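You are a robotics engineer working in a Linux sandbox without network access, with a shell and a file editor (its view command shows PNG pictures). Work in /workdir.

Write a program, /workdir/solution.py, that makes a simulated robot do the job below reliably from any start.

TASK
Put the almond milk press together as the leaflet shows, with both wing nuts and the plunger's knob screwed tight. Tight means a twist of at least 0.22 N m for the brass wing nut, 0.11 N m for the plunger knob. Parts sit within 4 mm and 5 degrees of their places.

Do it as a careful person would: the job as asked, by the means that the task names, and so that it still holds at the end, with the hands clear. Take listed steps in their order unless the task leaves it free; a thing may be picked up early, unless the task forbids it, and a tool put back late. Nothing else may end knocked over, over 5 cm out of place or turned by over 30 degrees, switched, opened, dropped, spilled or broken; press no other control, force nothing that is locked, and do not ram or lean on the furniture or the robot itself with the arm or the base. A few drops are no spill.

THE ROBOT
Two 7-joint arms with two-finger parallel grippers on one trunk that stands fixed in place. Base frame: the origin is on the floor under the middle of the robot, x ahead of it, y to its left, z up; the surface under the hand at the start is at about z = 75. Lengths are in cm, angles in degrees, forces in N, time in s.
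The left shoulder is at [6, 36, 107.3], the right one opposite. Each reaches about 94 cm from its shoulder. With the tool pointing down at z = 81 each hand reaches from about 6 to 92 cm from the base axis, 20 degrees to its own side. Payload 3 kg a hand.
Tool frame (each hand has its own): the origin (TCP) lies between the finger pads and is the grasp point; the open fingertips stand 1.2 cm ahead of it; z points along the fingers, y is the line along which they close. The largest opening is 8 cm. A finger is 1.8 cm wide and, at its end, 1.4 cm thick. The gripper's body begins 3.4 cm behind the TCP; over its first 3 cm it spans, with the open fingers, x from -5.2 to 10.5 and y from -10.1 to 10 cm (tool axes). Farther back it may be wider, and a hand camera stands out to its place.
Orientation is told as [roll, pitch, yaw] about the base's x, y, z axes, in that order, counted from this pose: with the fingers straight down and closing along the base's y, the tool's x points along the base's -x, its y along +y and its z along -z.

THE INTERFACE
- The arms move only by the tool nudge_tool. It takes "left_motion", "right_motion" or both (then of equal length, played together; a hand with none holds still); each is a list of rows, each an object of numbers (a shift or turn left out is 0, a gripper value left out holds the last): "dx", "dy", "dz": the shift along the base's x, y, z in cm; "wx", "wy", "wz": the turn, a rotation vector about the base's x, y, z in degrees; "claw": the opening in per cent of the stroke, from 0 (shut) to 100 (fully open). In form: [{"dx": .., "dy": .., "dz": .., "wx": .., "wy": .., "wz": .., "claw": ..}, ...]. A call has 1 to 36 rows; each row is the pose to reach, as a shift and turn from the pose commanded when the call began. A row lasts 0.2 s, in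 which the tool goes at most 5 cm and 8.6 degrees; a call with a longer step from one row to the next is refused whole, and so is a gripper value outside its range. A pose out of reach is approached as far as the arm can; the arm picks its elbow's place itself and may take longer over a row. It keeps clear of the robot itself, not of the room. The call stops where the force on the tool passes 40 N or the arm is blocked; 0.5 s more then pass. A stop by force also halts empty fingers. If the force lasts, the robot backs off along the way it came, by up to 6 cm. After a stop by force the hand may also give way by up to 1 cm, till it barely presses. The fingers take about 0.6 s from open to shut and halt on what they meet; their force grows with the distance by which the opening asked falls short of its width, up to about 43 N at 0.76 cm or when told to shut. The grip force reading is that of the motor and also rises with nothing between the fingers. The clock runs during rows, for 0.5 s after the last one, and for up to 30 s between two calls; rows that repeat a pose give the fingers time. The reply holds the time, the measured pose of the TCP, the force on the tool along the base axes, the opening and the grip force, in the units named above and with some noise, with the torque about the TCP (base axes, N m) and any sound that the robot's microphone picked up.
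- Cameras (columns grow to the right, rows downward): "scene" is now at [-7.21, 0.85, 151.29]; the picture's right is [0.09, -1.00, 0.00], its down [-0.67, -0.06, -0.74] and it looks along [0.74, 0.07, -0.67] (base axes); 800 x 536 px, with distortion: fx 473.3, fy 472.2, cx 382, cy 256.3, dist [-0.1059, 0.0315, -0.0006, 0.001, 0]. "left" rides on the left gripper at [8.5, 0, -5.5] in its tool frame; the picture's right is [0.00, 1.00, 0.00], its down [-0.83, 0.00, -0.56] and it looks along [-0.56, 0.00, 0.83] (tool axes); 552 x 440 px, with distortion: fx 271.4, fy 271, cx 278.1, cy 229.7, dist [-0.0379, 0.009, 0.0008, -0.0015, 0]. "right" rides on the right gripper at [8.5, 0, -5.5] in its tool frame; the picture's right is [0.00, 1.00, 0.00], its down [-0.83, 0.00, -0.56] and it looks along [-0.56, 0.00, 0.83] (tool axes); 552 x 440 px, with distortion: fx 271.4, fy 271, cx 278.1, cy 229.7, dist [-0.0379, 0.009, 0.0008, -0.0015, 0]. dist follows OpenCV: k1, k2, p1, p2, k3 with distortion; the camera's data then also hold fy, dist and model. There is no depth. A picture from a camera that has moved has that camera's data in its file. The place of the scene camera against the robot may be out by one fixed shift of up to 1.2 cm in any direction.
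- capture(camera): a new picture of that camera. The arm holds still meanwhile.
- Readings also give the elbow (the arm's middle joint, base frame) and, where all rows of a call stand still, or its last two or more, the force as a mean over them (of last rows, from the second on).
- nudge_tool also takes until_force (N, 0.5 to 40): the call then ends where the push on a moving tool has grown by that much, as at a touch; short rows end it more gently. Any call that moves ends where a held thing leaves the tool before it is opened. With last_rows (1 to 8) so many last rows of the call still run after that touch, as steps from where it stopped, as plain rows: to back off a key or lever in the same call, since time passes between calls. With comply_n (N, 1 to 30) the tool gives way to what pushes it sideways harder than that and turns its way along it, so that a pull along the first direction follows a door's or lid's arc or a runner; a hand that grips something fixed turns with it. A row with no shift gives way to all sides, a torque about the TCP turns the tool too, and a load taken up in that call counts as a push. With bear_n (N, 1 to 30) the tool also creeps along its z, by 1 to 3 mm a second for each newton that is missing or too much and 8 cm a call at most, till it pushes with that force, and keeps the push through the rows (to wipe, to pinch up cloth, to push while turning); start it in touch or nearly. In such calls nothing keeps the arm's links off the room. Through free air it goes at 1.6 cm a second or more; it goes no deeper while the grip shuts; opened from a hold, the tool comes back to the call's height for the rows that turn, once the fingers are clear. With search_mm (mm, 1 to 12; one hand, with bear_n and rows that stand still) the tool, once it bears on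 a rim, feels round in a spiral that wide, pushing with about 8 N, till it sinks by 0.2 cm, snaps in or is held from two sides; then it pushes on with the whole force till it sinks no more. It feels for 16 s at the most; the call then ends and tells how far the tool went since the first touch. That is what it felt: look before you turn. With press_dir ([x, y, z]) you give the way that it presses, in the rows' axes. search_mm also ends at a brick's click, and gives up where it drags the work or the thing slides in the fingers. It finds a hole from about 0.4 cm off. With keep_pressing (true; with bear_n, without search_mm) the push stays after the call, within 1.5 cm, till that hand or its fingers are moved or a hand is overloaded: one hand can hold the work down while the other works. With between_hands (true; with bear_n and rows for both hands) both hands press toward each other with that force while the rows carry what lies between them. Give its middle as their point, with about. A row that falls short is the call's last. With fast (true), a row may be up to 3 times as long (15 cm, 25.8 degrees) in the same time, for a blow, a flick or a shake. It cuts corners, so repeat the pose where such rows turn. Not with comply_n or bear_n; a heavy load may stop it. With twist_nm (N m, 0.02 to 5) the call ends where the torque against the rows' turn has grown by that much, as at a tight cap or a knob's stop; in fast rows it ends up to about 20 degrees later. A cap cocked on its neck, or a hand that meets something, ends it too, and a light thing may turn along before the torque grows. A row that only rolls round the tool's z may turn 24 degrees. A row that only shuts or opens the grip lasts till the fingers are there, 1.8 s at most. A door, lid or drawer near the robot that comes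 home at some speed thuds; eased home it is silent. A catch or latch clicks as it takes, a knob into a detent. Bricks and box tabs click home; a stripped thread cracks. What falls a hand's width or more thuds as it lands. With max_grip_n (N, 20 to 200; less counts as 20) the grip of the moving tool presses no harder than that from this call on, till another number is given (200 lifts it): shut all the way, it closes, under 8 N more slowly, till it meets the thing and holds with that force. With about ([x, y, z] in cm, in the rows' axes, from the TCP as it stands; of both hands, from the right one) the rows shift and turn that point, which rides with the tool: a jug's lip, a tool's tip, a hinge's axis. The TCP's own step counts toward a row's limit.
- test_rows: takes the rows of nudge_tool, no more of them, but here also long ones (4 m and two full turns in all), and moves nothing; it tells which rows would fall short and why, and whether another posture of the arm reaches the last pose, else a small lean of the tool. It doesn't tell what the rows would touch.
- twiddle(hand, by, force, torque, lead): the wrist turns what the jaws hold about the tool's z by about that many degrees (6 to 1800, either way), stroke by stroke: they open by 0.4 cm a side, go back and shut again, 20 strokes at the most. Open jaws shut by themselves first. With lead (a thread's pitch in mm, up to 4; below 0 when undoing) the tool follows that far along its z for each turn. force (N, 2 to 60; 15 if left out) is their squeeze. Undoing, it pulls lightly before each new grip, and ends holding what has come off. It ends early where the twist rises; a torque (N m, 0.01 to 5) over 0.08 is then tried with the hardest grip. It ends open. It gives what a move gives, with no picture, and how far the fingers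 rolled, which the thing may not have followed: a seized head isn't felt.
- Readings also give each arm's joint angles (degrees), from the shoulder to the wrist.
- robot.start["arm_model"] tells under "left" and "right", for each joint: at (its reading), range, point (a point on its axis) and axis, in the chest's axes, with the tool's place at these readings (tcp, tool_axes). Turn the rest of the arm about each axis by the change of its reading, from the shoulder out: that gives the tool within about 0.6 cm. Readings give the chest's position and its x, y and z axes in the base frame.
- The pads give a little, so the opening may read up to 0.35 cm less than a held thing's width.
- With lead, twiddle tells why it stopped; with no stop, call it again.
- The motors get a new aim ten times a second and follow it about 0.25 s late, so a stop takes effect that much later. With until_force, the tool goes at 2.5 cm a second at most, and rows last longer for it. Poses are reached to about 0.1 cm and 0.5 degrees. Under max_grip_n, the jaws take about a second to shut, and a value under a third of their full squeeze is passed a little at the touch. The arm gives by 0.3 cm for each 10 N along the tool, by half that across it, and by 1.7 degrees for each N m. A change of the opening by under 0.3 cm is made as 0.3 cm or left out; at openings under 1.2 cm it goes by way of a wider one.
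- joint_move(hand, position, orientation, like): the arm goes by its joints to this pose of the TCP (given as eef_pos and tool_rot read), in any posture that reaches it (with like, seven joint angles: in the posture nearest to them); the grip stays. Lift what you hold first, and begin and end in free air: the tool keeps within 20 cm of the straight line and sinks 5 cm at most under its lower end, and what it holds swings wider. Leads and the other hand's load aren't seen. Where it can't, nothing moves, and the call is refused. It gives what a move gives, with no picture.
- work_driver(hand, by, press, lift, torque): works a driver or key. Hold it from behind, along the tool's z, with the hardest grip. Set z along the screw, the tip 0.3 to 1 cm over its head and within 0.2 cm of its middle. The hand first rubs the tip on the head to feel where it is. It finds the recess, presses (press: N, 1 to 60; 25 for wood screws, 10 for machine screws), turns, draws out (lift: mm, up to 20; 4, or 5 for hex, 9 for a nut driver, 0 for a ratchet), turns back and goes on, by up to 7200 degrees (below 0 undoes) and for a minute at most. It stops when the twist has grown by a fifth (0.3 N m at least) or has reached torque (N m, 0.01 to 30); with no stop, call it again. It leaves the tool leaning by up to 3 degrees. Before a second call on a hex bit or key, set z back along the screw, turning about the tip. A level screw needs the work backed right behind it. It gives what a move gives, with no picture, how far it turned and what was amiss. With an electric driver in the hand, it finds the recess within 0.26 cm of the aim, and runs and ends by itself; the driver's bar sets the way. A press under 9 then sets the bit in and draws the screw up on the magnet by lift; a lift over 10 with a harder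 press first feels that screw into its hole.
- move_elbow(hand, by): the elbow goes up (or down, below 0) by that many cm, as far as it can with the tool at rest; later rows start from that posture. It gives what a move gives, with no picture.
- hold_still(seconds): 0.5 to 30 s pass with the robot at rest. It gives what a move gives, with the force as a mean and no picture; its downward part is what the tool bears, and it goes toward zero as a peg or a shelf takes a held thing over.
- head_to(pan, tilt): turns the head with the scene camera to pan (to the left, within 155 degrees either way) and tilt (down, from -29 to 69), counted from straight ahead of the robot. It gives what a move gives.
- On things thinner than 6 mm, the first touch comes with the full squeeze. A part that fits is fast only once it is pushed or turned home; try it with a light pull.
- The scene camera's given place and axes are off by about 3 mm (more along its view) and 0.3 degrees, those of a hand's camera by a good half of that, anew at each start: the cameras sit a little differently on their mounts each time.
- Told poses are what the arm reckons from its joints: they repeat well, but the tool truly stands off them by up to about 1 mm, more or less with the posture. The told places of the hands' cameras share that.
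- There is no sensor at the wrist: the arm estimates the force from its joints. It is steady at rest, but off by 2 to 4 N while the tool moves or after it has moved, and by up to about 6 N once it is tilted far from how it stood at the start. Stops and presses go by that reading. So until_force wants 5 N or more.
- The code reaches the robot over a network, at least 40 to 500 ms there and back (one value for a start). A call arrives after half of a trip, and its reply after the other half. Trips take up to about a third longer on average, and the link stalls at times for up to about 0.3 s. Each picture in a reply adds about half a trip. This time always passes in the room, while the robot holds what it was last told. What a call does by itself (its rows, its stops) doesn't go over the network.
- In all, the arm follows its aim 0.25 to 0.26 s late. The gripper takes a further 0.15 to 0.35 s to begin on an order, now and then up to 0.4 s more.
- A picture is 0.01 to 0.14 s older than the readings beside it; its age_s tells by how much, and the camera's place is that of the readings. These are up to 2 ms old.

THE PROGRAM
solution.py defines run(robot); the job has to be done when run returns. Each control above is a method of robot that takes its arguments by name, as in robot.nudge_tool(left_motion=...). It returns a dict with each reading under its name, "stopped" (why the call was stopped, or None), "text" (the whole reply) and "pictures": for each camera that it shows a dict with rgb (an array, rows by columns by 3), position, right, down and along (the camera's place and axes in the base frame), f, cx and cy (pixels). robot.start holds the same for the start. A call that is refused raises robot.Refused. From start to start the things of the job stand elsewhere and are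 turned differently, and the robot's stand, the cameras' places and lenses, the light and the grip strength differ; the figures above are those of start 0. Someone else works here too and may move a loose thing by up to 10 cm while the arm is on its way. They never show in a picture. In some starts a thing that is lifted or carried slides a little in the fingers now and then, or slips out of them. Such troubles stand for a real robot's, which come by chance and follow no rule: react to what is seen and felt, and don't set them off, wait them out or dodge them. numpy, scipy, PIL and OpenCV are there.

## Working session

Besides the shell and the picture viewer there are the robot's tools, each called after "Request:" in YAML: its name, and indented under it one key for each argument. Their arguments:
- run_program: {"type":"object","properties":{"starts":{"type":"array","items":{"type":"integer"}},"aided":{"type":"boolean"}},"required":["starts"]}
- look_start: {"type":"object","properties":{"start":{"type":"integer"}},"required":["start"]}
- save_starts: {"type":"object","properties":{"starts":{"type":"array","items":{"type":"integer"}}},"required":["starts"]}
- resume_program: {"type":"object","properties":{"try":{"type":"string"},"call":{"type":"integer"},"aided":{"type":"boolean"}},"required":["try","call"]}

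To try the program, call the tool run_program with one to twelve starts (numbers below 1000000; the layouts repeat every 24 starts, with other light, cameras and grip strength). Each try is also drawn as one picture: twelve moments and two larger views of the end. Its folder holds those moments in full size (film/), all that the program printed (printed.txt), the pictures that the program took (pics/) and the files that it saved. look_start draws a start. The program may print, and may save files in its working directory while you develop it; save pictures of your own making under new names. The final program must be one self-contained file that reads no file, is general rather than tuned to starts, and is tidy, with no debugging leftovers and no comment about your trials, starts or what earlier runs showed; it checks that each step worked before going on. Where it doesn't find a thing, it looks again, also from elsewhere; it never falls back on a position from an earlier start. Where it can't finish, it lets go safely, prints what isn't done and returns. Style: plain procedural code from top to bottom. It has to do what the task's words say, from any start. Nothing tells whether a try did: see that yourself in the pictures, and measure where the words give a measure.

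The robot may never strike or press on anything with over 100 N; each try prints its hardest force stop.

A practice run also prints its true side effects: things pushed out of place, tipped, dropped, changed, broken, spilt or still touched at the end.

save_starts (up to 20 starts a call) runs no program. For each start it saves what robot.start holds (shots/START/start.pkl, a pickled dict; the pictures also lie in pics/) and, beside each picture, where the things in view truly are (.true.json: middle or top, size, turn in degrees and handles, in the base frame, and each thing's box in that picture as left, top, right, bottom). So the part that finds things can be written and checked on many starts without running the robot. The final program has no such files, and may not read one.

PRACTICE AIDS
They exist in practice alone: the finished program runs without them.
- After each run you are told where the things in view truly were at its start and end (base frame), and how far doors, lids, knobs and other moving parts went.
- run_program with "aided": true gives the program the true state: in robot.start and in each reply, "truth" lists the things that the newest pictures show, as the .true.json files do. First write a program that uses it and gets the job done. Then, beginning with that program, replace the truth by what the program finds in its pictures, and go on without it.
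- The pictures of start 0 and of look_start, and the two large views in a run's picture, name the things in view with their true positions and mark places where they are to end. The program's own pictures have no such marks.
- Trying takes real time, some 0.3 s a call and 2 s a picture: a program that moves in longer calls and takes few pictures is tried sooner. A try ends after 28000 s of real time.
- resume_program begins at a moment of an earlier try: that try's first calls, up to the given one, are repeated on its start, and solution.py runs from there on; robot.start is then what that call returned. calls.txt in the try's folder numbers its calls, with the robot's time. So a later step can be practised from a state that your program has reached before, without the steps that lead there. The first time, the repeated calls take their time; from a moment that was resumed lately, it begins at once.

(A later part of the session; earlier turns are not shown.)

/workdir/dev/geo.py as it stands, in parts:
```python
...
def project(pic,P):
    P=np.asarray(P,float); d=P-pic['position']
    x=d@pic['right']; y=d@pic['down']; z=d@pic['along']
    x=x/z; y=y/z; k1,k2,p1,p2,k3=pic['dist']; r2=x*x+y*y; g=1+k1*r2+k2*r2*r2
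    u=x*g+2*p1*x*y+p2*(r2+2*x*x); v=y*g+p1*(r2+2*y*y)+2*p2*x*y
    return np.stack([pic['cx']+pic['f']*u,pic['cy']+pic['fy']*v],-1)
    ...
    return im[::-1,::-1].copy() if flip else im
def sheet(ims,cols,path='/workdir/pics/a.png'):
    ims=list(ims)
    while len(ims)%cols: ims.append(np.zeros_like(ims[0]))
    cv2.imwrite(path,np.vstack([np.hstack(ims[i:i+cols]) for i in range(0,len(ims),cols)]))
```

```bash
mkdir -p /workdir/src && cd /workdir/src && cat > 00_head.py <<'E'
"""Puts the almond milk press together.

Each part is found in the pictures by fitting a model of its edges, is carried by a grasp that was
checked for reach and clearance, and is looked at again in its place. Lengths are in cm, angles in
degrees, and a pose is a 4 x 4 matrix in the base frame.
"""
import itertools

import cv2
import numpy as np
from scipy.spatial.transform import Rotation

HANDS = ("left", "right")
X, Y, Z = np.eye(3)


# ---------------------------------------------------------------- poses

def pose_at(place=(0, 0, 0), axes=np.eye(3)):
    pose = np.eye(4)
    pose[:3, :3], pose[:3, 3] = axes, place
    return pose


def shift(x=0.0, y=0.0, z=0.0):
    return pose_at((x, y, z))


def turn(axis, angle=1.0):
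    """A turn by angle about a unit axis, or by a rotation vector alone."""
    return pose_at(axes=cv2.Rodrigues(np.radians(angle) * np.asarray(axis, float))[0])


def inverse(pose):
    return np.linalg.inv(pose)


def apply(pose, points):
    return np.asarray(points, float) @ pose[:3, :3].T + pose[:3, 3]


def unit(vectors):
    return vectors / np.maximum(np.linalg.norm(vectors, axis=-1, keepdims=True), 1e-9)


def turn_between(a, b):
    """The rotation vector, in base axes, that leads from pose a to pose b."""
    return Rotation.from_matrix(b[:3, :3] @ a[:3, :3].T).as_rotvec(degrees=True)


def angle_between(u, v):
    return float(np.degrees(np.arccos(np.clip(unit(u) @ unit(v), -1, 1))))


def tilt_of(pose):
    return angle_between(pose[:3, 2], Z)


def heading_of(vector):
    return float(np.degrees(np.arctan2(vector[1], vector[0])))


def turned_about(pose, rotation, point):
    """The pose after a turn (in base axes) about a point."""
    return pose_at(point) @ rotation @ pose_at(-np.asarray(point, float)) @ pose


def aligning(u, v):
    """The smallest turn that brings direction u onto direction v."""
    axis = np.cross(u, v)
    return turn(unit(axis) if np.linalg.norm(axis) > 1e-6 else X, angle_between(u, v))
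E
cat > 10_shapes.py <<'E'


# ---------------------------------------------------------------- shapes of the parts

FIELD_STEP = 0.04


def outline_field(outline):
    """The signed distance from a flat outline, as a table."""
    corner = outline.min(0) - 1.5
    width, height = np.ceil((outline.max(0) + 1.5 - corner) / FIELD_STEP).astype(int)
    mask = np.zeros((height, width), np.uint8)
    cv2.fillPoly(mask, [np.round((outline - corner) / FIELD_STEP * 16).astype(np.int32)], 1, shift=4)
    outside = cv2.distanceTransform(1 - mask, cv2.DIST_L2, 5)
    inside = cv2.distanceTransform(mask, cv2.DIST_L2, 5)
    return dict(corner=corner, field=(outside - inside + mask) * FIELD_STEP)


def outline_sides(outline):
    """Each side of an anticlockwise outline: its ends, its outward normal and the normal before it."""
    ends = np.roll(outline, -1, 0)
    along = unit(ends - outline)
    normals = np.c_[along[:, 1], -along[:, 0]]
    return zip(outline, ends, normals, np.roll(normals, 1, 0))


def spread(a, b, step):
    count = max(1, int(round(np.linalg.norm(np.subtract(b, a)) / step)))
    return a + np.subtract(b, a) * ((np.arange(count) + 0.5) / count)[:, None]


def edge_rows(points, tangents, normals_a, normals_b, sharp):
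    """Edge samples: place, direction, the normals of the faces that meet, and whether it is a crease."""
    columns = np.broadcast_arrays(points, tangents, normals_a, normals_b)
    return np.c_[np.concatenate(columns, -1).reshape(-1, 12), np.full(columns[0].size // 3, float(sharp))]


def lathed(profile, step, frame=np.eye(4)):
    """A body of revolution from its anticlockwise (radius, height) profile."""
    profile = np.array(profile, float)

    def swept(flat, angles):
        flat = np.reshape(flat, (-1, 1, 2))
        return np.stack(np.broadcast_arrays(flat[..., 0] * np.cos(angles), flat[..., 0] * np.sin(angles),
                                            flat[..., 1]), -1)

    edges, meridians = [], np.radians(np.arange(0, 360, 10))
    for a, b, normal, before in outline_sides(profile):
        if a[0] > 0:
            around = np.linspace(0, 2 * np.pi, max(12, int(2 * np.pi * a[0] / step)), endpoint=False)
            edges.append(edge_rows(swept(a, around), swept((1, 0), around + np.pi / 2), swept(normal, around),
                                   swept(before, around), normal @ before < 0.6))
        if normal[0] > 0.1:
            edges.append(edge_rows(swept(spread(a, b, step), meridians), swept(unit(b - a), meridians),
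                                   swept(normal, meridians - np.pi / 36), swept(normal, meridians + np.pi / 36), False))
    across_axis = np.where(profile[:, :1] == 0, profile - (1, 0), profile)
    return dict(outline_field(across_axis), frame=frame, thickness=None, edges=np.vstack(edges))


def slab(outline, thickness, step, frame=np.eye(4)):
    """An anticlockwise outline in the xy plane, drawn up along z."""
    outline, edges = np.array(outline, float), []
    for a, b, normal, before in outline_sides(outline):
        for height, face in ((0, -Z), (thickness, Z)):
            edges.append(edge_rows(spread(np.r_[a, height], np.r_[b, height], step), unit(np.r_[b - a, 0]),
                                   np.r_[normal, 0], face, True))
        edges.append(edge_rows(spread(np.r_[a, 0], np.r_[a, thickness], step), Z, np.r_[normal, 0],
                               np.r_[before, 0], normal @ before < 0.6))
    return dict(outline_field(outline), frame=frame, thickness=thickness, edges=np.vstack(edges))


def rectangle(length, width, bevel=0.0):
    x, y = length / 2, width / 2
    if not bevel:
        return [(x, -y), (x, y), (-x, y), (-x, -y)]
    half = [(x - bevel, -y), (x - 0.3 * bevel, 0.3 * bevel - y), (x, bevel - y),
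            (x, y - bevel), (x - 0.3 * bevel, y - 0.3 * bevel), (x - bevel, y)]
    return half + [(-u, -v) for u, v in half]


def hole_rim(x, height, radius, face):
    around = np.linspace(0, 2 * np.pi, 14, endpoint=False)
    outward = np.c_[np.cos(around), np.sin(around), 0 * around]
    return edge_rows((x, 0, height) + radius * outward, np.cross(Z, outward), face, face, True)


def shape(solids, marks=()):
    """Joins solids, and edges that are only drawn on them, into the shape of a part."""
    edges = list(marks)
    for solid in solids:
        rows = solid["edges"].copy()
        rows[:, :12] = (rows[:, :12].reshape(-1, 3) @ solid["frame"][:3, :3].T).reshape(-1, 12)
        rows[:, :3] += solid["frame"][:3, 3]
        edges.append(rows)
    edges = np.vstack(edges)
    middle = (edges[:, :3].min(0) + edges[:, :3].max(0)) / 2
    return dict(solids=solids, edges=edges, middle=middle, radius=np.linalg.norm(edges[:, :3] - middle, axis=1).max())


def distance_to(kind, pose, points):
    """The signed distance of points from a part."""
    nearest = np.inf
    for solid in SHAPES[kind]["solids"]:
        local = apply(inverse(pose @ solid["frame"]), points)
        round_body = solid["thickness"] is None
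        flat = np.stack([np.hypot(local[..., 0], local[..., 1]), local[..., 2]], -1) if round_body else local[..., :2]
        cell = (flat - solid["corner"]) / FIELD_STEP
        within = np.clip(cell, 0, np.array(solid["field"].shape[::-1]) - 1)
        index = (within + 0.5).astype(int)
        gap = solid["field"][index[..., 1], index[..., 0]]
        beyond = np.abs(cell - within) * FIELD_STEP
        gap = np.where(beyond.any(-1), np.hypot(beyond.max(-1) + gap, beyond.min(-1)), gap)
        if not round_body:
            over = np.abs(local[..., 2] - solid["thickness"] / 2) - solid["thickness"] / 2
            gap = np.where((gap > 0) & (over > 0), np.hypot(gap, over), np.maximum(gap, over))
        nearest = np.minimum(nearest, gap)
    return nearest


# Each part's frame has its origin under its middle and z up as it is built in. x runs along the
# line of the posts, the stand's bar, the crossbar and the wings.
POST_X = 7.8
BASE_TOP = 1.8
POST_TOP = 18.0
POST = [(0, BASE_TOP), (0.4, BASE_TOP), (0.4, POST_TOP - 0.3), (0.25, POST_TOP), (0, POST_TOP)]
WING = [(0.7, 0.4), (1.7, 0.72), (1.85, 1.7), (1.78, 1.98), (1.58, 2.1), (1.02, 2.1), (0.7, 1.1)]
WING_FRAME = turn(X, 90) @ shift(z=-0.2)

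SHAPES = dict(
    base=shape([slab(rectangle(20, 13.5), BASE_TOP, 0.9),
                lathed([(5.25, BASE_TOP), (5.55, BASE_TOP), (5.55, BASE_TOP + 0.4), (5.25, BASE_TOP + 0.4)], 0.9),
                lathed(POST, 0.7, shift(POST_X)), lathed(POST, 0.7, shift(-POST_X))]),
    bowl=shape([lathed([(0, 0), (4.95, 0), (5.6, 4.5), (5.42, 4.5), (4.8, 0.2), (0, 0.2)], 0.6)]),
    stand=shape([lathed([(3, 0), (4.5, 0), (4.5, 2), (3.98, 2), (3.98, 1.4), (3, 1.4)], 0.6),
                 slab(rectangle(5.9, 0.8), 1.4, 0.4)]),
    disc=shape([lathed([(0, 0), (3.85, 0), (3.85, 0.2), (0.65, 0.2), (0.65, 1.45), (0.5, 1.6), (0, 1.6)], 0.3)]),
    cylinder=shape([lathed([(3.65, 0), (3.85, 0), (3.85, 6.8), (3.9, 7.4), (3.65, 7.4)], 0.5)]),
    plunger=shape([lathed([(0, 0), (3.5, 0), (3.5, 2), (0.5, 2), (0.5, 15.3), (0.4, 15.4), (0.4, 16.5), (0.25, 16.8),
                           (0, 16.8)], 0.5)]),
    sleeve=shape([lathed([(0.47, 0), (0.85, 0), (0.85, 12.8), (0.47, 12.8)], 0.35)]),
    crossbar=shape([slab(rectangle(19.6, 3.6, 0.7), 1.6, 0.6)],
                   [hole_rim(x, height, radius, face) for x, radius in ((-POST_X, 0.48), (0, 0.6), (POST_X, 0.48))
                    for height, face in ((0, -Z), (1.6, Z))]),
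    nut=shape([lathed([(0.42, 0), (0.8, 0), (0.8, 1.1), (0.42, 1.1)], 0.15),
               slab(WING, 0.4, 0.15, WING_FRAME), slab(WING, 0.4, 0.15, turn(Z, 180) @ WING_FRAME)]),
    knob=shape([lathed([(0, 0), (1.1, 0), (1.1, 1.3), (1.8, 1.7), (2, 2.2), (2, 3.1), (1.6, 3.5), (0, 3.6)], 0.25)]),
    board=shape([slab(rectangle(28, 29), 1.0, 1.5)]),
)
E
cat > 20_fit.py <<'E'


# ---------------------------------------------------------------- fitting shapes to pictures

def to_pixels(view, points):
    local = apply(view["inverse"], points)
    flat = local[..., :2] / np.maximum(local[..., 2:], 0.1)
    x, y = np.moveaxis(np.clip(flat, -1.6, 1.6), -1, 0)
    k1, k2, p1, p2, k3 = view["dist"]
    r2 = x * x + y * y
    scale = 1 + r2 * (k1 + r2 * (k2 + r2 * k3))
    return np.stack([x * scale + 2 * p1 * x * y + p2 * (r2 + 2 * x * x),
                     y * scale + 2 * p2 * x * y + p1 * (r2 + 2 * y * y)], -1) * view["focal"] + view["centre"]


def to_level(view, pixels, height):
    """Where the rays through pixels meet a level plane."""
    flat = (np.asarray(pixels, float).reshape(-1, 1, 2) - view["centre"]) / view["focal"]
    flat = cv2.undistortPoints(flat, np.eye(3), view["dist"])[:, 0]
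    rays = np.c_[flat, np.ones(len(flat))] @ view["pose"][:3, :3].T
    eye = view["pose"][:3, 3]
    return eye + rays * ((height - eye[2]) / np.minimum(rays[:, 2], -1e-3))[:, None]


def sample(image, pixels):
    flat = np.reshape(pixels, (-1, pixels.shape[-2], 2)).astype(np.float32)
    values = cv2.remap(image, flat, None, cv2.INTER_LINEAR, borderMode=cv2.BORDER_REPLICATE)
    return values.reshape(pixels.shape[:-1] + image.shape[2:])


def make_view(picture, pose):
    """A picture with its camera. Brightness and colour are taken as logarithms, so light cancels out of edges."""
    red, green, blue = np.moveaxis(np.log(cv2.GaussianBlur(picture["rgb"].astype(np.float32), (0, 0), 0.6) + 12), -1, 0)
    tones = np.dstack([(red + green + blue) / 3, red - blue, 1.5 * (red - green)])
    height, width = red.shape
    free = np.zeros((height, width), np.float32)
    free[3:-3, 3:-3] = 1
    return dict(rgb=picture["rgb"], tones=tones, free=free, pose=pose, inverse=inverse(pose),
                focal=np.array([picture["f"], picture.get("fy", picture["f"])]),
                centre=np.array([picture["cx"], picture["cy"]]), dist=np.array(picture.get("dist", np.zeros(5)), float))


def hidden_by(kind, pose, points, eye):
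    """Which points a part hides from the eye."""
    middle, radius = apply(pose, SHAPES[kind]["middle"]), SHAPES[kind]["radius"]
    rays = unit(eye - points)
    nearest = np.sum((middle - points) * rays, 1)
    half = np.sqrt(np.maximum(radius ** 2 - np.sum((middle - points) ** 2, 1) + nearest ** 2, 0))
    travelled, end = np.maximum(nearest - half, 0.12), nearest + half
    hidden = np.zeros(len(points), bool)
    going = np.flatnonzero((half > 0) & (travelled < end))
    while len(going):
        gap = distance_to(kind, pose, points[going] + rays[going] * travelled[going, None])
        hidden[going] = gap < -0.03
        travelled[going] += np.maximum(gap, 0.1)
        going = going[~hidden[going] & (travelled[going] < end[going])]
    return hidden


def facing_edges(kind, pose, eye):
    """The creases and outlines of a part that face the eye."""
    edges = SHAPES[kind]["edges"]
    toward = apply(inverse(pose), eye) - edges[:, :3]
    front_a, front_b = np.sum(edges[:, 6:9] * toward, 1) > 0, np.sum(edges[:, 9:12] * toward, 1) > 0
    return edges[(front_a != front_b) | (front_a & (edges[:, 12] > 0))]


def seen_edges(kind, pose, view, others=()):
    """The edge samples that a view shows, given the other parts about."""
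    eye = view["pose"][:3, 3]
    edges = facing_edges(kind, pose, eye)
    if len(edges):
        edges = edges[sample(view["free"], to_pixels(view, apply(pose, edges[:, :3]))) > 0.99]
    for other, other_pose in [(kind, pose), *others]:
        edges = edges[~hidden_by(other, other_pose, apply(pose, edges[:, :3]), eye)]
    return edges


def edge_pixels(view, pose, edges):
    """The pixels of edge samples, and the picture's directions along and across them."""
    pixels = to_pixels(view, apply(pose, edges[:, :3]))
    along = unit(to_pixels(view, apply(pose, edges[:, :3] + 0.02 * edges[:, 3:6])) - pixels)
    return pixels, along, along[:, ::-1] * (1, -1)


def nearest_edges(view, pixels, along, across, reach):
    """For each sample, how far across it the picture's edge lies, and how strong that is."""
    steps = np.arange(-np.ceil(reach) - 1, np.ceil(reach) + 1.1, 0.5)
    line = pixels[:, None] + across[:, None] * steps[:, None]
    tones = sum(sample(view["tones"], line + side * along[:, None]) for side in (-1.2, 0, 1.2)) / 3
    slope = np.linalg.norm(tones[:, 2:] - tones[:, :-2], axis=-1)
    before, here, after = slope[:, :-2], slope[:, 1:-1], slope[:, 2:]
    steps = steps[2:-2]
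    merit = np.sqrt(here) * np.exp(-0.5 * (steps / (0.7 * reach)) ** 2) * ((here >= before) & (here > after))
    best = np.arange(len(pixels)), merit.argmax(1)
    bend = np.maximum(2 * here[best] - before[best] - after[best], 1e-6)
    offset = steps[best[1]] + np.clip(0.25 * (after[best] - before[best]) / bend, -0.25, 0.25)
    return offset, here[best] * (merit[best] > 0)


def edge_support(view, pose, edges):
    """From 0 to 1 for each sample: whether the picture has an edge there that runs the same way."""
    pixels, along, across = edge_pixels(view, pose, edges)
    offset, strength = nearest_edges(view, pixels, along, across, 1.5)
    found = pixels + offset[:, None] * across
    lengthwise = np.linalg.norm(sample(view["tones"], found + along) - sample(view["tones"], found - along), axis=-1) / 2
    clean = np.maximum(strength - 1.5 * lengthwise, 0)
    return clean ** 2 / (clean ** 2 + 0.02 ** 2) * np.exp(-0.5 * (offset / 0.9) ** 2)


def fit(kind, pose, views, others=(), reaches=(6, 4, 2.5, 2, 1.5), slack=(2, 2, 2, 20, 20, 20), anchor=None):
    """Moves a pose until the part's edges lie on those of the pictures; gives the pose and a score from 0 to 1.

    slack tells how far the part is expected to lie from the anchor, along and about the base's axes.
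    """
    anchor = pose if anchor is None else anchor
    middle = SHAPES[kind]["middle"]
    stiffness = 1 / (np.array(slack, float) * np.r_[np.ones(3), np.full(3, np.pi / 180)]) ** 2
    for number, reach in enumerate(np.repeat(reaches, 2)):
        if number % 4 == 0:
            seen = [(view, seen_edges(kind, pose, view, others)) for view in views]
            seen = [(view, edges) for view, edges in seen if len(edges) >= 8]
        if not seen:
            return pose, 0.0
        pivot = apply(pose, middle)
        normal = np.diag(stiffness)
        pull = stiffness * np.r_[apply(anchor, middle) - pivot, np.radians(turn_between(pose, anchor))]
        for view, edges in seen:
            pixels, along, across = edge_pixels(view, pose, edges)
            offset, strength = nearest_edges(view, pixels, along, across, reach)
            points = apply(pose, edges[:, :3])
            by_shift = np.sum((to_pixels(view, points + 0.01 * np.eye(3)[:, None]) - pixels) * across, -1).T / 0.01
            rows = np.c_[by_shift, np.cross(points - pivot, by_shift)]
            weight = strength / (strength + 0.04) / (1 + (offset / (0.35 * reach)) ** 2) ** 2 / reach
            normal = normal + rows.T @ (rows * weight[:, None])
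            pull = pull + rows.T @ (weight * offset)
        step = np.linalg.solve(normal, pull)
        pose = shift(*step[:3]) @ turned_about(pose, turn(np.degrees(step[3:])), pivot)
    return pose, float(np.concatenate([edge_support(view, pose, edges) for view, edges in seen]).mean())
E
cd ../dev; cat > lib.py <<'E'
import glob,pickle,json,sys,time
for f in sorted(glob.glob('/workdir/src/*.py')): exec(compile(open(f).read(),f,'exec'))
np.set_printoptions(suppress=True,precision=3,linewidth=160)
def told_pose(pic):
    A=np.array([pic['right'],pic['down'],pic['along']],float).T
    return pose_at(pic['position'],Rotation.from_matrix(A).as_matrix())
def sheet(ims,cols,path='/workdir/pics/a.png'):
    ims=list(ims)
    while len(ims)%cols: ims.append(np.zeros_like(ims[0]))
    cv2.imwrite(path,np.vstack([np.hstack(ims[i:i+cols]) for i in range(0,len(ims),cols)]))
def overlay(view,items,size=440,others=(),half=None,text='',flip=True,draw=True):
    pts=np.vstack([to_pixels(view,apply(p,SHAPES[k]['edges'][::3,:3])) for k,p in items[:1]])
    c=(pts.min(0)+pts.max(0))/2; half=half or max(12,(pts.max(0)-pts.min(0)).max()*0.6)
    s=size/(2*half)*(-1 if flip and view['rgb'].shape[1]<700 else 1)
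    M=np.array([[s,0,size/2-s*c[0]],[0,s,size/2-s*c[1]]])
    im=cv2.warpAffine(np.ascontiguousarray(view['rgb'][...,::-1]),M,(size,size),flags=cv2.INTER_CUBIC)
    for k,p in items if draw else ():
        e=seen_edges(k,p,view,others)
        if not len(e): continue
        sup=edge_support(view,p,e)
        for u,q in zip((to_pixels(view,apply(p,e[:,:3]))-c)*s+size/2,sup):
            cv2.circle(im,(int(u[0]*16),int(u[1]*16)),18,(0,255,0) if q>.5 else (0,0,255),-1,cv2.LINE_AA,4)
    cv2.putText(im,text,(3,14),0,0.5,(255,0,0),1,cv2.LINE_AA)
    return im
def true_pose(kind,c,yaw=0,lying=False):
    R=turn(Z,yaw)@(turn(X,90) if lying else np.eye(4))
    return pose_at(c)@R@pose_at(-SHAPES[kind]['middle'])
E
cat > t1.py <<'E'
from lib import *
o=pickle.load(open('../runs/006_start6/shots.pkl','rb'))
V=[make_view(e[2],told_pose(e[2])) for e in o]
jobs=[('stand',[55.4,4.1,76],122,0,[0]),('nut',[51.3,-22.9,75.8],-74,1,[9]),('nut',[51.3,-22.9,75.8],-74,1,[10]),('disc',[56.1,-39.3,76.8],0,0,[11]),('knob',[68.5,-39.7,77.8],0,0,[12]),('plunger',[79.4,-34,84.4],0,0,[13]),('cylinder',[82.2,-10.7,78.7],0,0,[15]),('bowl',[75.6,22.7,78.25],0,0,[6]),('base',[70,0,84],-90,0,[8])]
ims=[]
for k,c,y,l,vs in jobs:
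    t=time.time(); p0=true_pose(k,c,y,l)
    p,s=fit(k,p0,[V[i] for i in vs],slack=(1,1,.05,1,1,5))
    print(k,apply(p,SHAPES[k]['middle'])-c,turn_between(p0,p),round(s,2),round(time.time()-t,2))
    ims.append(overlay(V[vs[0]],[(k,p)],480))
sheet(ims,3)
E
python3 t1.py
```

```text
stand [ 0.01   0.011 -0.023] [-0.332  0.321 -0.12 ] 0.4 0.02
nut [-0.024  0.1   -0.01 ] [-0.122  0.253  1.106] 0.47 0.01
nut [-0.106 -0.007  0.005] [ 0.39  -0.029 -0.228] 0.42 0.01
disc [0.033 0.086 0.008] [0.174 0.354 0.073] 0.71 0.01
knob [-0.253  0.002 -0.002] [-0.028 -0.024  0.025] 0.47 0.01
plunger [0.187 0.047 0.001] [0.081 0.111 0.04 ] 0.6 0.01
cylinder [-0.061  0.028 -0.001] [ 0.18   0.347 -0.006] 0.5 0.01
bowl [-0.133  0.01  -0.012] [ 0.19  -0.507 -0.249] 0.65 0.01
base [ 0.219 -0.06   0.006] [ 0.304 -0.64  -0.08 ] 0.7 0.02
```

View /workdir/pics/a.png

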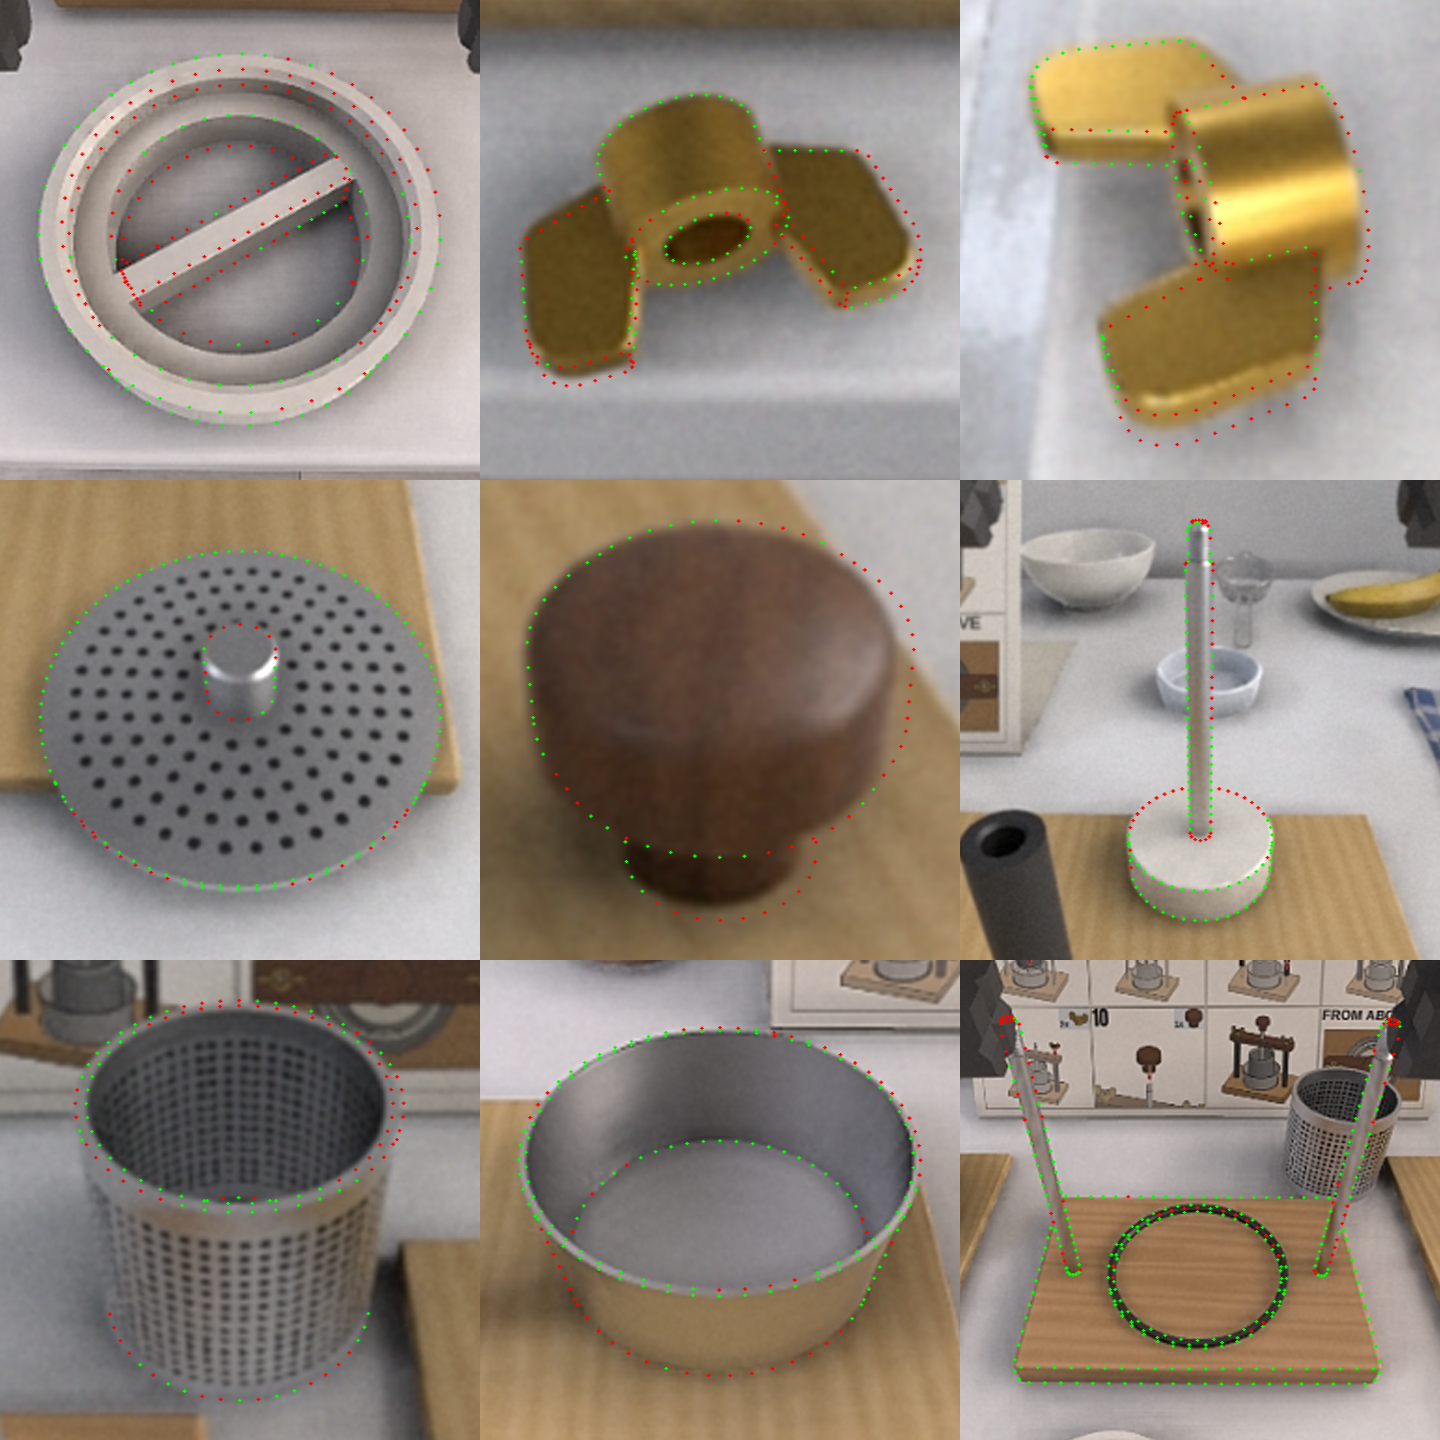

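```bash
cd /workdir/src && python3 - <<'E'
import re
s=open('20_fit.py').read()
s=s.replace('''    """A picture with its camera. Brightness and colour are taken as logarithms, so light cancels out of edges."""
    red, green, blue = np.moveaxis(np.log(cv2.GaussianBlur(picture["rgb"].astype(np.float32), (0, 0), 0.6) + 12), -1, 0)
    tones = np.dstack([(red + green + blue) / 3, red - blue, 1.5 * (red - green)])
''','''    """A picture with its camera; its tones are the brightness and two colour differences."""
    red, green, blue = np.moveaxis(cv2.GaussianBlur(picture["rgb"].astype(np.float32), (0, 0), 0.6), -1, 0)
    tones = np.dstack([(red + green + blue) / 3, red - blue, 1.5 * (red - green)]) / np.percentile(green, 75)
''')
s=s.replace('''    for other, other_pose in [(kind, pose), *others]:
        edges = edges[~hidden_by(other, other_pose, apply(pose, edges[:, :3]), eye)]
''','''    for other, other_pose in [(kind, pose), *others]:
        lifted = apply(pose, edges[:, :3] + 0.04 * (edges[:, 6:9] + edges[:, 9:12]))
        edges = edges[~hidden_by(other, other_pose, lifted, eye)]
''')
open('20_fit.py','w').write(s)
E
cd ../dev; cat > t2.py <<'E'
from lib import *
MOUNT=pose_at((8.5,0,-5.5),np.array([[0,1,0],[-0.8268,0,-0.5626],[-0.5626,0,0.8268]]).T)
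MOUNT[:3,:3]=Rotation.from_matrix(MOUNT[:3,:3]).as_matrix()
E_=np.array([[[.88,4.1,1.2],[.88,4.8,1.2]],[[.88,4.88,1.0],[.88,4.88,-.35]],[[.7,4.8,-.5],[-.75,4.8,-.5]],[[-.88,4.15,-.5],[-.88,4.65,-.5]]])
free=[Z,Y,Y,Z]
def mk():
    rows=[]
    for a,b in E_:
        for s in (1,-1):
            m=np.array([1,s,1]); rows.append(edge_rows(spread(a*m,b*m,0.07),unit((b-a)*m),X,X,True))
    SHAPES['pads']=shape([],rows); SHAPES['pads']['middle']=MOUNT[:3,3]; SHAPES['pads']['radius']=0
    return np.concatenate([np.full(len(r),i//2) for i,r in enumerate(rows)])
V=[]
for s in range(24):
    d=pickle.load(open(f'../shots/{s}/start.pkl','rb'))
    for h in HANDS: V.append(make_view(d['pictures'][h],MOUNT))
for it in range(4):
    ids=mk(); e=SHAPES['pads']['edges']; out=[]; res=[]
    for v in V:
        p,sc=fit('pads',np.eye(4),[v],reaches=(10,7,4,2.5,2,1.5),slack=(.2,.2,.2,.17,.17,.17))
        out.append(np.r_[apply(p,MOUNT[:3,3])-MOUNT[:3,3],turn_between(np.eye(4),p),sc,p[:3,3]])
        px,al,ac=edge_pixels(v,p,e); off,st=nearest_edges(v,px,al,ac,2.5)
        D=np.array([free[i] for i in ids])*np.c_[np.ones(len(e)),np.sign(e[:,1]),np.ones(len(e))]
        g=np.sum((to_pixels(v,apply(p,e[:,:3]+0.01*D))-px)*ac,1)/0.01
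        res.append(off/g)
    out=np.array(out); res=np.array(res)
    print('mean',out.mean(0),'sd',out.std(0))
    for i in range(4):
        r=np.median(res[:,ids==i]); E_[i]+=r*free[i]; print(i,round(r,3),np.median(np.abs(res[:,ids==i]-r)).round(3),end=' | ')
    print()
print(E_); print(np.sort(out[:,6]))
ims=[]
for i in list(np.argsort(out[:,6])[:4])+[0,1]:
    p,sc=fit('pads',np.eye(4),[V[i]],reaches=(10,7,4,2.5,2,1.5),slack=(.2,.2,.2,.17,.17,.17))
    ims.append(overlay(V[i],[('pads',p)],700,half=145)[250:450])
sheet(ims,2)
E
python3 t2.py
```

```text
mean [ 0.07  -0.012 -0.051 -0.007 -0.006  0.006  0.783  0.069 -0.012 -0.052] sd [0.116 0.092 0.141 0.065 0.013 0.036 0.085 0.116 0.095 0.142]
0 0.0 0.039 | 1 0.001 0.004 | 2 -0.001 0.003 | 3 -0.003 0.005 | 
mean [ 0.069 -0.012 -0.051 -0.008 -0.004  0.006  0.785  0.069 -0.012 -0.052] sd [0.116 0.092 0.141 0.068 0.013 0.037 0.085 0.116 0.095 0.142]
0 -0.0 0.039 | 1 0.0 0.004 | 2 0.0 0.003 | 3 -0.0 0.005 | 
mean [ 0.069 -0.012 -0.051 -0.008 -0.003  0.006  0.785  0.068 -0.012 -0.051] sd [0.116 0.092 0.141 0.068 0.013 0.037 0.084 0.116 0.095 0.142]
0 0.0 0.039 | 1 0.0 0.004 | 2 0.0 0.003 | 3 0.0 0.005 | 
mean [ 0.068 -0.012 -0.051 -0.008 -0.003  0.006  0.785  0.068 -0.012 -0.051] sd [0.116 0.092 0.141 0.068 0.013 0.037 0.084 0.116 0.095 0.142]
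0 0.0 0.039 | 1 0.0 0.004 | 2 0.0 0.003 | 3 0.0 0.005 | 
[[[ 0.88   4.1    1.201]
  [ 0.88   4.8    1.201]]

 [[ 0.88   4.882  1.   ]
  [ 0.88   4.882 -0.35 ]]

 [[ 0.7    4.799 -0.5  ]
  [-0.75   4.799 -0.5  ]]

 [[-0.88   4.15  -0.504]
  [-0.88   4.65  -0.504]]]
[0.435 0.493 0.498 0.762 0.764 0.767 0.772 0.775 0.777 0.78  0.784 0.786 0.786 0.789 0.791 0.792 0.794 0.795 0.796 0.796 0.797 0.799 0.8   0.801 0.801 0.802
 0.806 0.807 0.809 0.809 0.81  0.81  0.814 0.814 0.816 0.818 0.819 0.82  0.822 0.822 0.823 0.828 0.835 0.836 0.837 0.84  0.875 0.882]
```

View /workdir/pics/a.png

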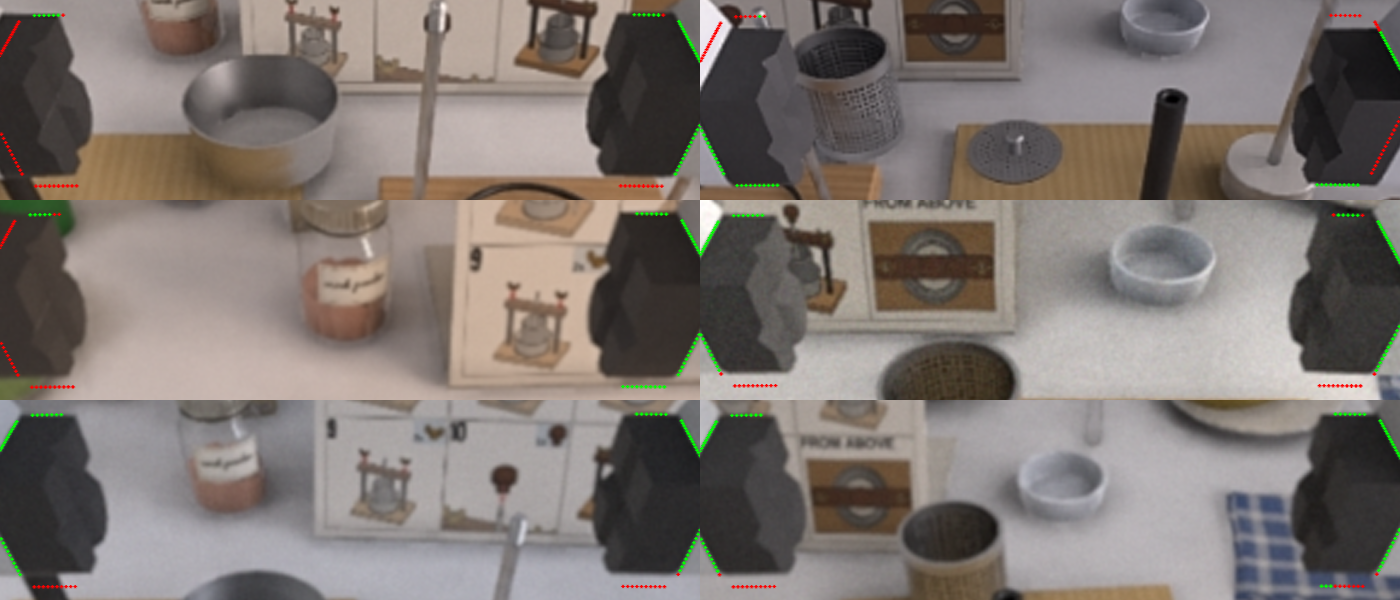

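```bash
cd /workdir/dev; python3 - <<'E'
s=open('t2.py').read()
s=s.replace("E_=np.array([[[.88,4.1,1.2],[.88,4.8,1.2]],[[.88,4.88,1.0],[.88,4.88,-.35]],[[.7,4.8,-.5],[-.75,4.8,-.5]],[[-.88,4.15,-.5],[-.88,4.65,-.5]]])",
"E_=np.array([[[.8,4.15,1.12],[.8,4.8,1.12]],[[.8,4.88,1.0],[.8,4.88,-.35]],[[.6,4.8,-.55],[-.7,4.8,-.55]],[[-.8,4.15,-.55],[-.8,4.65,-.55]]])")
s=s.replace("    print()\n","    E_+=out[:,:3].mean(0)*[1,0,1]\n    print()\n").replace('range(4):\n    ids','range(5):\n    ids').replace('700,half=145)[250:450]','700,half=160)[260:440]')
open('t2.py','w').write(s)
E
python3 t2.py | tail -22
```

```text
0 -0.004 0.043 | 1 0.001 0.005 | 2 -0.0 0.003 | 3 -0.085 0.011 | 
mean [ 0.028 -0.011  0.003 -0.009 -0.002  0.006  0.778  0.028 -0.012  0.003] sd [0.114 0.094 0.141 0.064 0.013 0.035 0.082 0.114 0.096 0.142]
0 0.009 0.041 | 1 0.001 0.004 | 2 -0.001 0.003 | 3 -0.004 0.006 | 
mean [ 0.006 -0.008 -0.004 -0.009 -0.003  0.006  0.787  0.006 -0.008 -0.004] sd [0.114 0.1   0.142 0.065 0.012 0.036 0.06  0.114 0.103 0.143]
0 0.008 0.04 | 1 0.0 0.004 | 2 -0.0 0.003 | 3 -0.0 0.005 | 
mean [ 0.    -0.008 -0.    -0.009 -0.003  0.006  0.788 -0.    -0.008 -0.001] sd [0.114 0.1   0.142 0.065 0.012 0.036 0.061 0.114 0.103 0.143]
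0 0.008 0.037 | 1 -0.0 0.004 | 2 -0.0 0.003 | 3 -0.0 0.005 | 
mean [ 0.    -0.008 -0.    -0.009 -0.003  0.006  0.788 -0.    -0.008 -0.   ] sd [0.114 0.1   0.142 0.066 0.012 0.036 0.061 0.114 0.103 0.143]
0 0.004 0.038 | 1 -0.0 0.004 | 2 -0.0 0.003 | 3 -0.0 0.005 | 
[[[ 0.955  4.15   1.14 ]
  [ 0.955  4.8    1.14 ]]

 [[ 0.955  4.882  0.994]
  [ 0.955  4.882 -0.356]]

 [[ 0.755  4.799 -0.556]
  [-0.545  4.799 -0.556]]

 [[-0.645  4.15  -0.645]
  [-0.645  4.65  -0.645]]]
[0.511 0.528 0.747 0.751 0.762 0.767 0.776 0.778 0.78  0.781 0.781 0.783 0.784 0.784 0.787 0.787 0.788 0.789 0.789 0.79  0.791 0.794 0.794 0.795 0.796 0.796
 0.802 0.803 0.803 0.804 0.805 0.806 0.808 0.811 0.812 0.813 0.814 0.815 0.815 0.817 0.817 0.822 0.822 0.825 0.835 0.842 0.863 0.868]
```

View /workdir/pics/a.png

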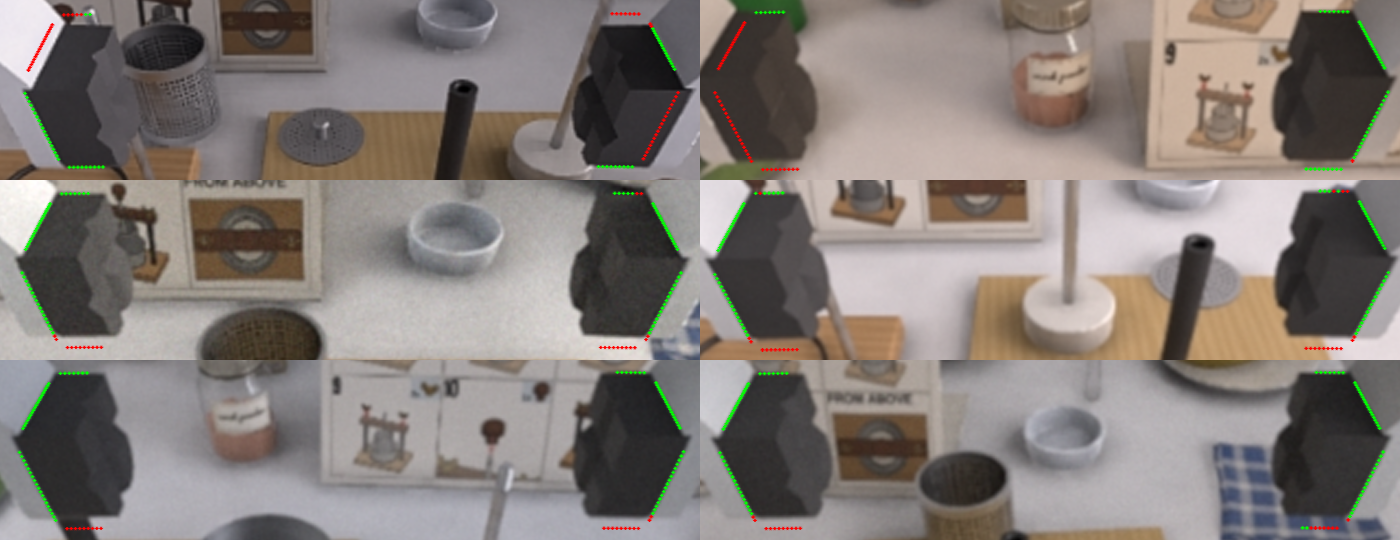

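```bash
cd /workdir/dev; python3 - <<'E'
s=open('t2.py').read()
s=s.replace("[[-.8,4.15,-.55],[-.8,4.65,-.55]]])","[[-.65,4.15,-.5],[-.65,4.65,-.5]]])").replace("[[.8,4.15,1.12],[.8,4.8,1.12]]","[[.8,4.15,1.05],[.8,4.8,1.05]]").replace("[[.8,4.88,1.0]","[[.8,4.88,.9]")
s=s.replace("nearest_edges(v,px,al,ac,2.5)","nearest_edges(v,px,al,ac,8)")
s=s.replace("p,sc=fit('pads',np.eye(4),[v],reaches=(10,7,4,2.5,2,1.5),slack=(.2,.2,.2,.17,.17,.17))","p,sc=best(v)").replace("p,sc=fit('pads',np.eye(4),[V[i]],reaches=(10,7,4,2.5,2,1.5),slack=(.2,.2,.2,.17,.17,.17))","p,sc=best(V[i])")
s=s.replace("V=[]\n","""def best(v):
    return max((fit('pads',pose_at(o),[v],reaches=(6,4,2.5,2,1.5),slack=(.3,.3,.3,.17,.17,.17),anchor=np.eye(4)) for o in np.r_[np.eye(3),-np.eye(3)]*.2),key=lambda r:r[1])
V=[]
""")
open('t2.py','w').write(s)
E
python3 t2.py | tail -20
```

```text
0 -0.003 0.007 | 1 0.001 0.004 | 2 -0.001 0.003 | 3 0.001 0.006 | 
mean [ 0.    -0.008  0.    -0.008 -0.002  0.003  0.945 -0.    -0.007 -0.   ] sd [0.119 0.108 0.148 0.071 0.007 0.046 0.015 0.119 0.11  0.148]
0 -0.0 0.008 | 1 0.0 0.004 | 2 -0.0 0.003 | 3 0.0 0.006 | 
mean [-0.    -0.008 -0.    -0.008 -0.003  0.004  0.945 -0.    -0.007 -0.   ] sd [0.119 0.108 0.148 0.071 0.007 0.046 0.015 0.119 0.11  0.148]
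0 0.0 0.008 | 1 0.0 0.004 | 2 -0.0 0.003 | 3 0.0 0.006 | 
mean [-0.    -0.008 -0.    -0.008 -0.003  0.003  0.945 -0.    -0.007 -0.   ] sd [0.119 0.108 0.148 0.071 0.007 0.046 0.015 0.119 0.11  0.148]
0 0.0 0.008 | 1 0.0 0.004 | 2 0.0 0.003 | 3 0.0 0.006 | 
[[[ 0.961  4.15   0.909]
  [ 0.961  4.8    0.909]]

 [[ 0.961  4.883  0.894]
  [ 0.961  4.883 -0.356]]

 [[ 0.761  4.799 -0.556]
  [-0.539  4.799 -0.556]]

 [[-0.489  4.15  -0.725]
  [-0.489  4.65  -0.725]]]
[0.91  0.917 0.919 0.922 0.923 0.923 0.925 0.925 0.926 0.928 0.929 0.93  0.937 0.938 0.94  0.941 0.942 0.944 0.944 0.945 0.946 0.946 0.947 0.947 0.947 0.948
 0.948 0.95  0.952 0.952 0.952 0.953 0.955 0.956 0.956 0.958 0.958 0.959 0.959 0.959 0.961 0.961 0.964 0.964 0.967 0.969 0.969 0.972]
```

View /workdir/pics/a.png

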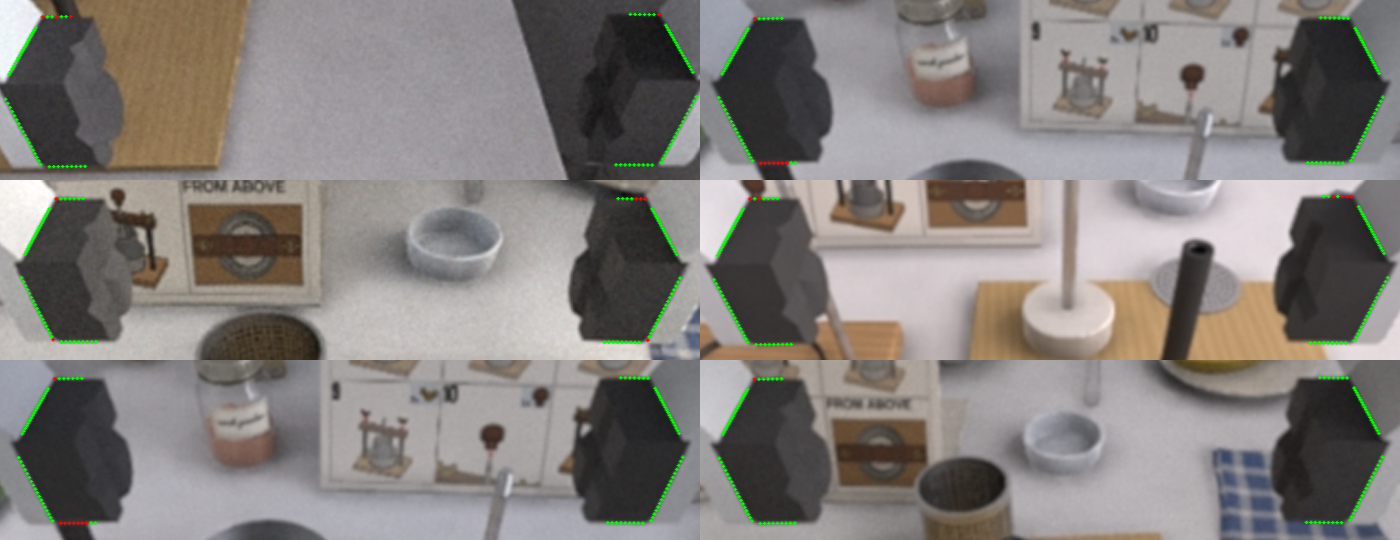

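```bash
cd /workdir/dev; python3 - <<'E'
from lib import *
ims=[]
for s in (2,3,4,7,8,11,15,16,18,19,21,23):
    d=pickle.load(open(f'../shots/{s}/start.pkl','rb')); pic=d['pictures']['scene']
    v=make_view(pic,told_pose(pic))
    xs=np.arange(125,38,-1/3.6); ys=np.arange(85,-95,-1/3.6); A,B=np.meshgrid(xs,ys,indexing='ij')
    im=sample(np.ascontiguousarray(pic['rgb'][...,::-1]),to_pixels(v,np.dstack([A,B,0*A+75])))
    cv2.putText(im,str(s),(5,20),0,.7,(0,0,255),2); ims.append(im)
sheet(ims,2)
E
```

```text
(no output)
```

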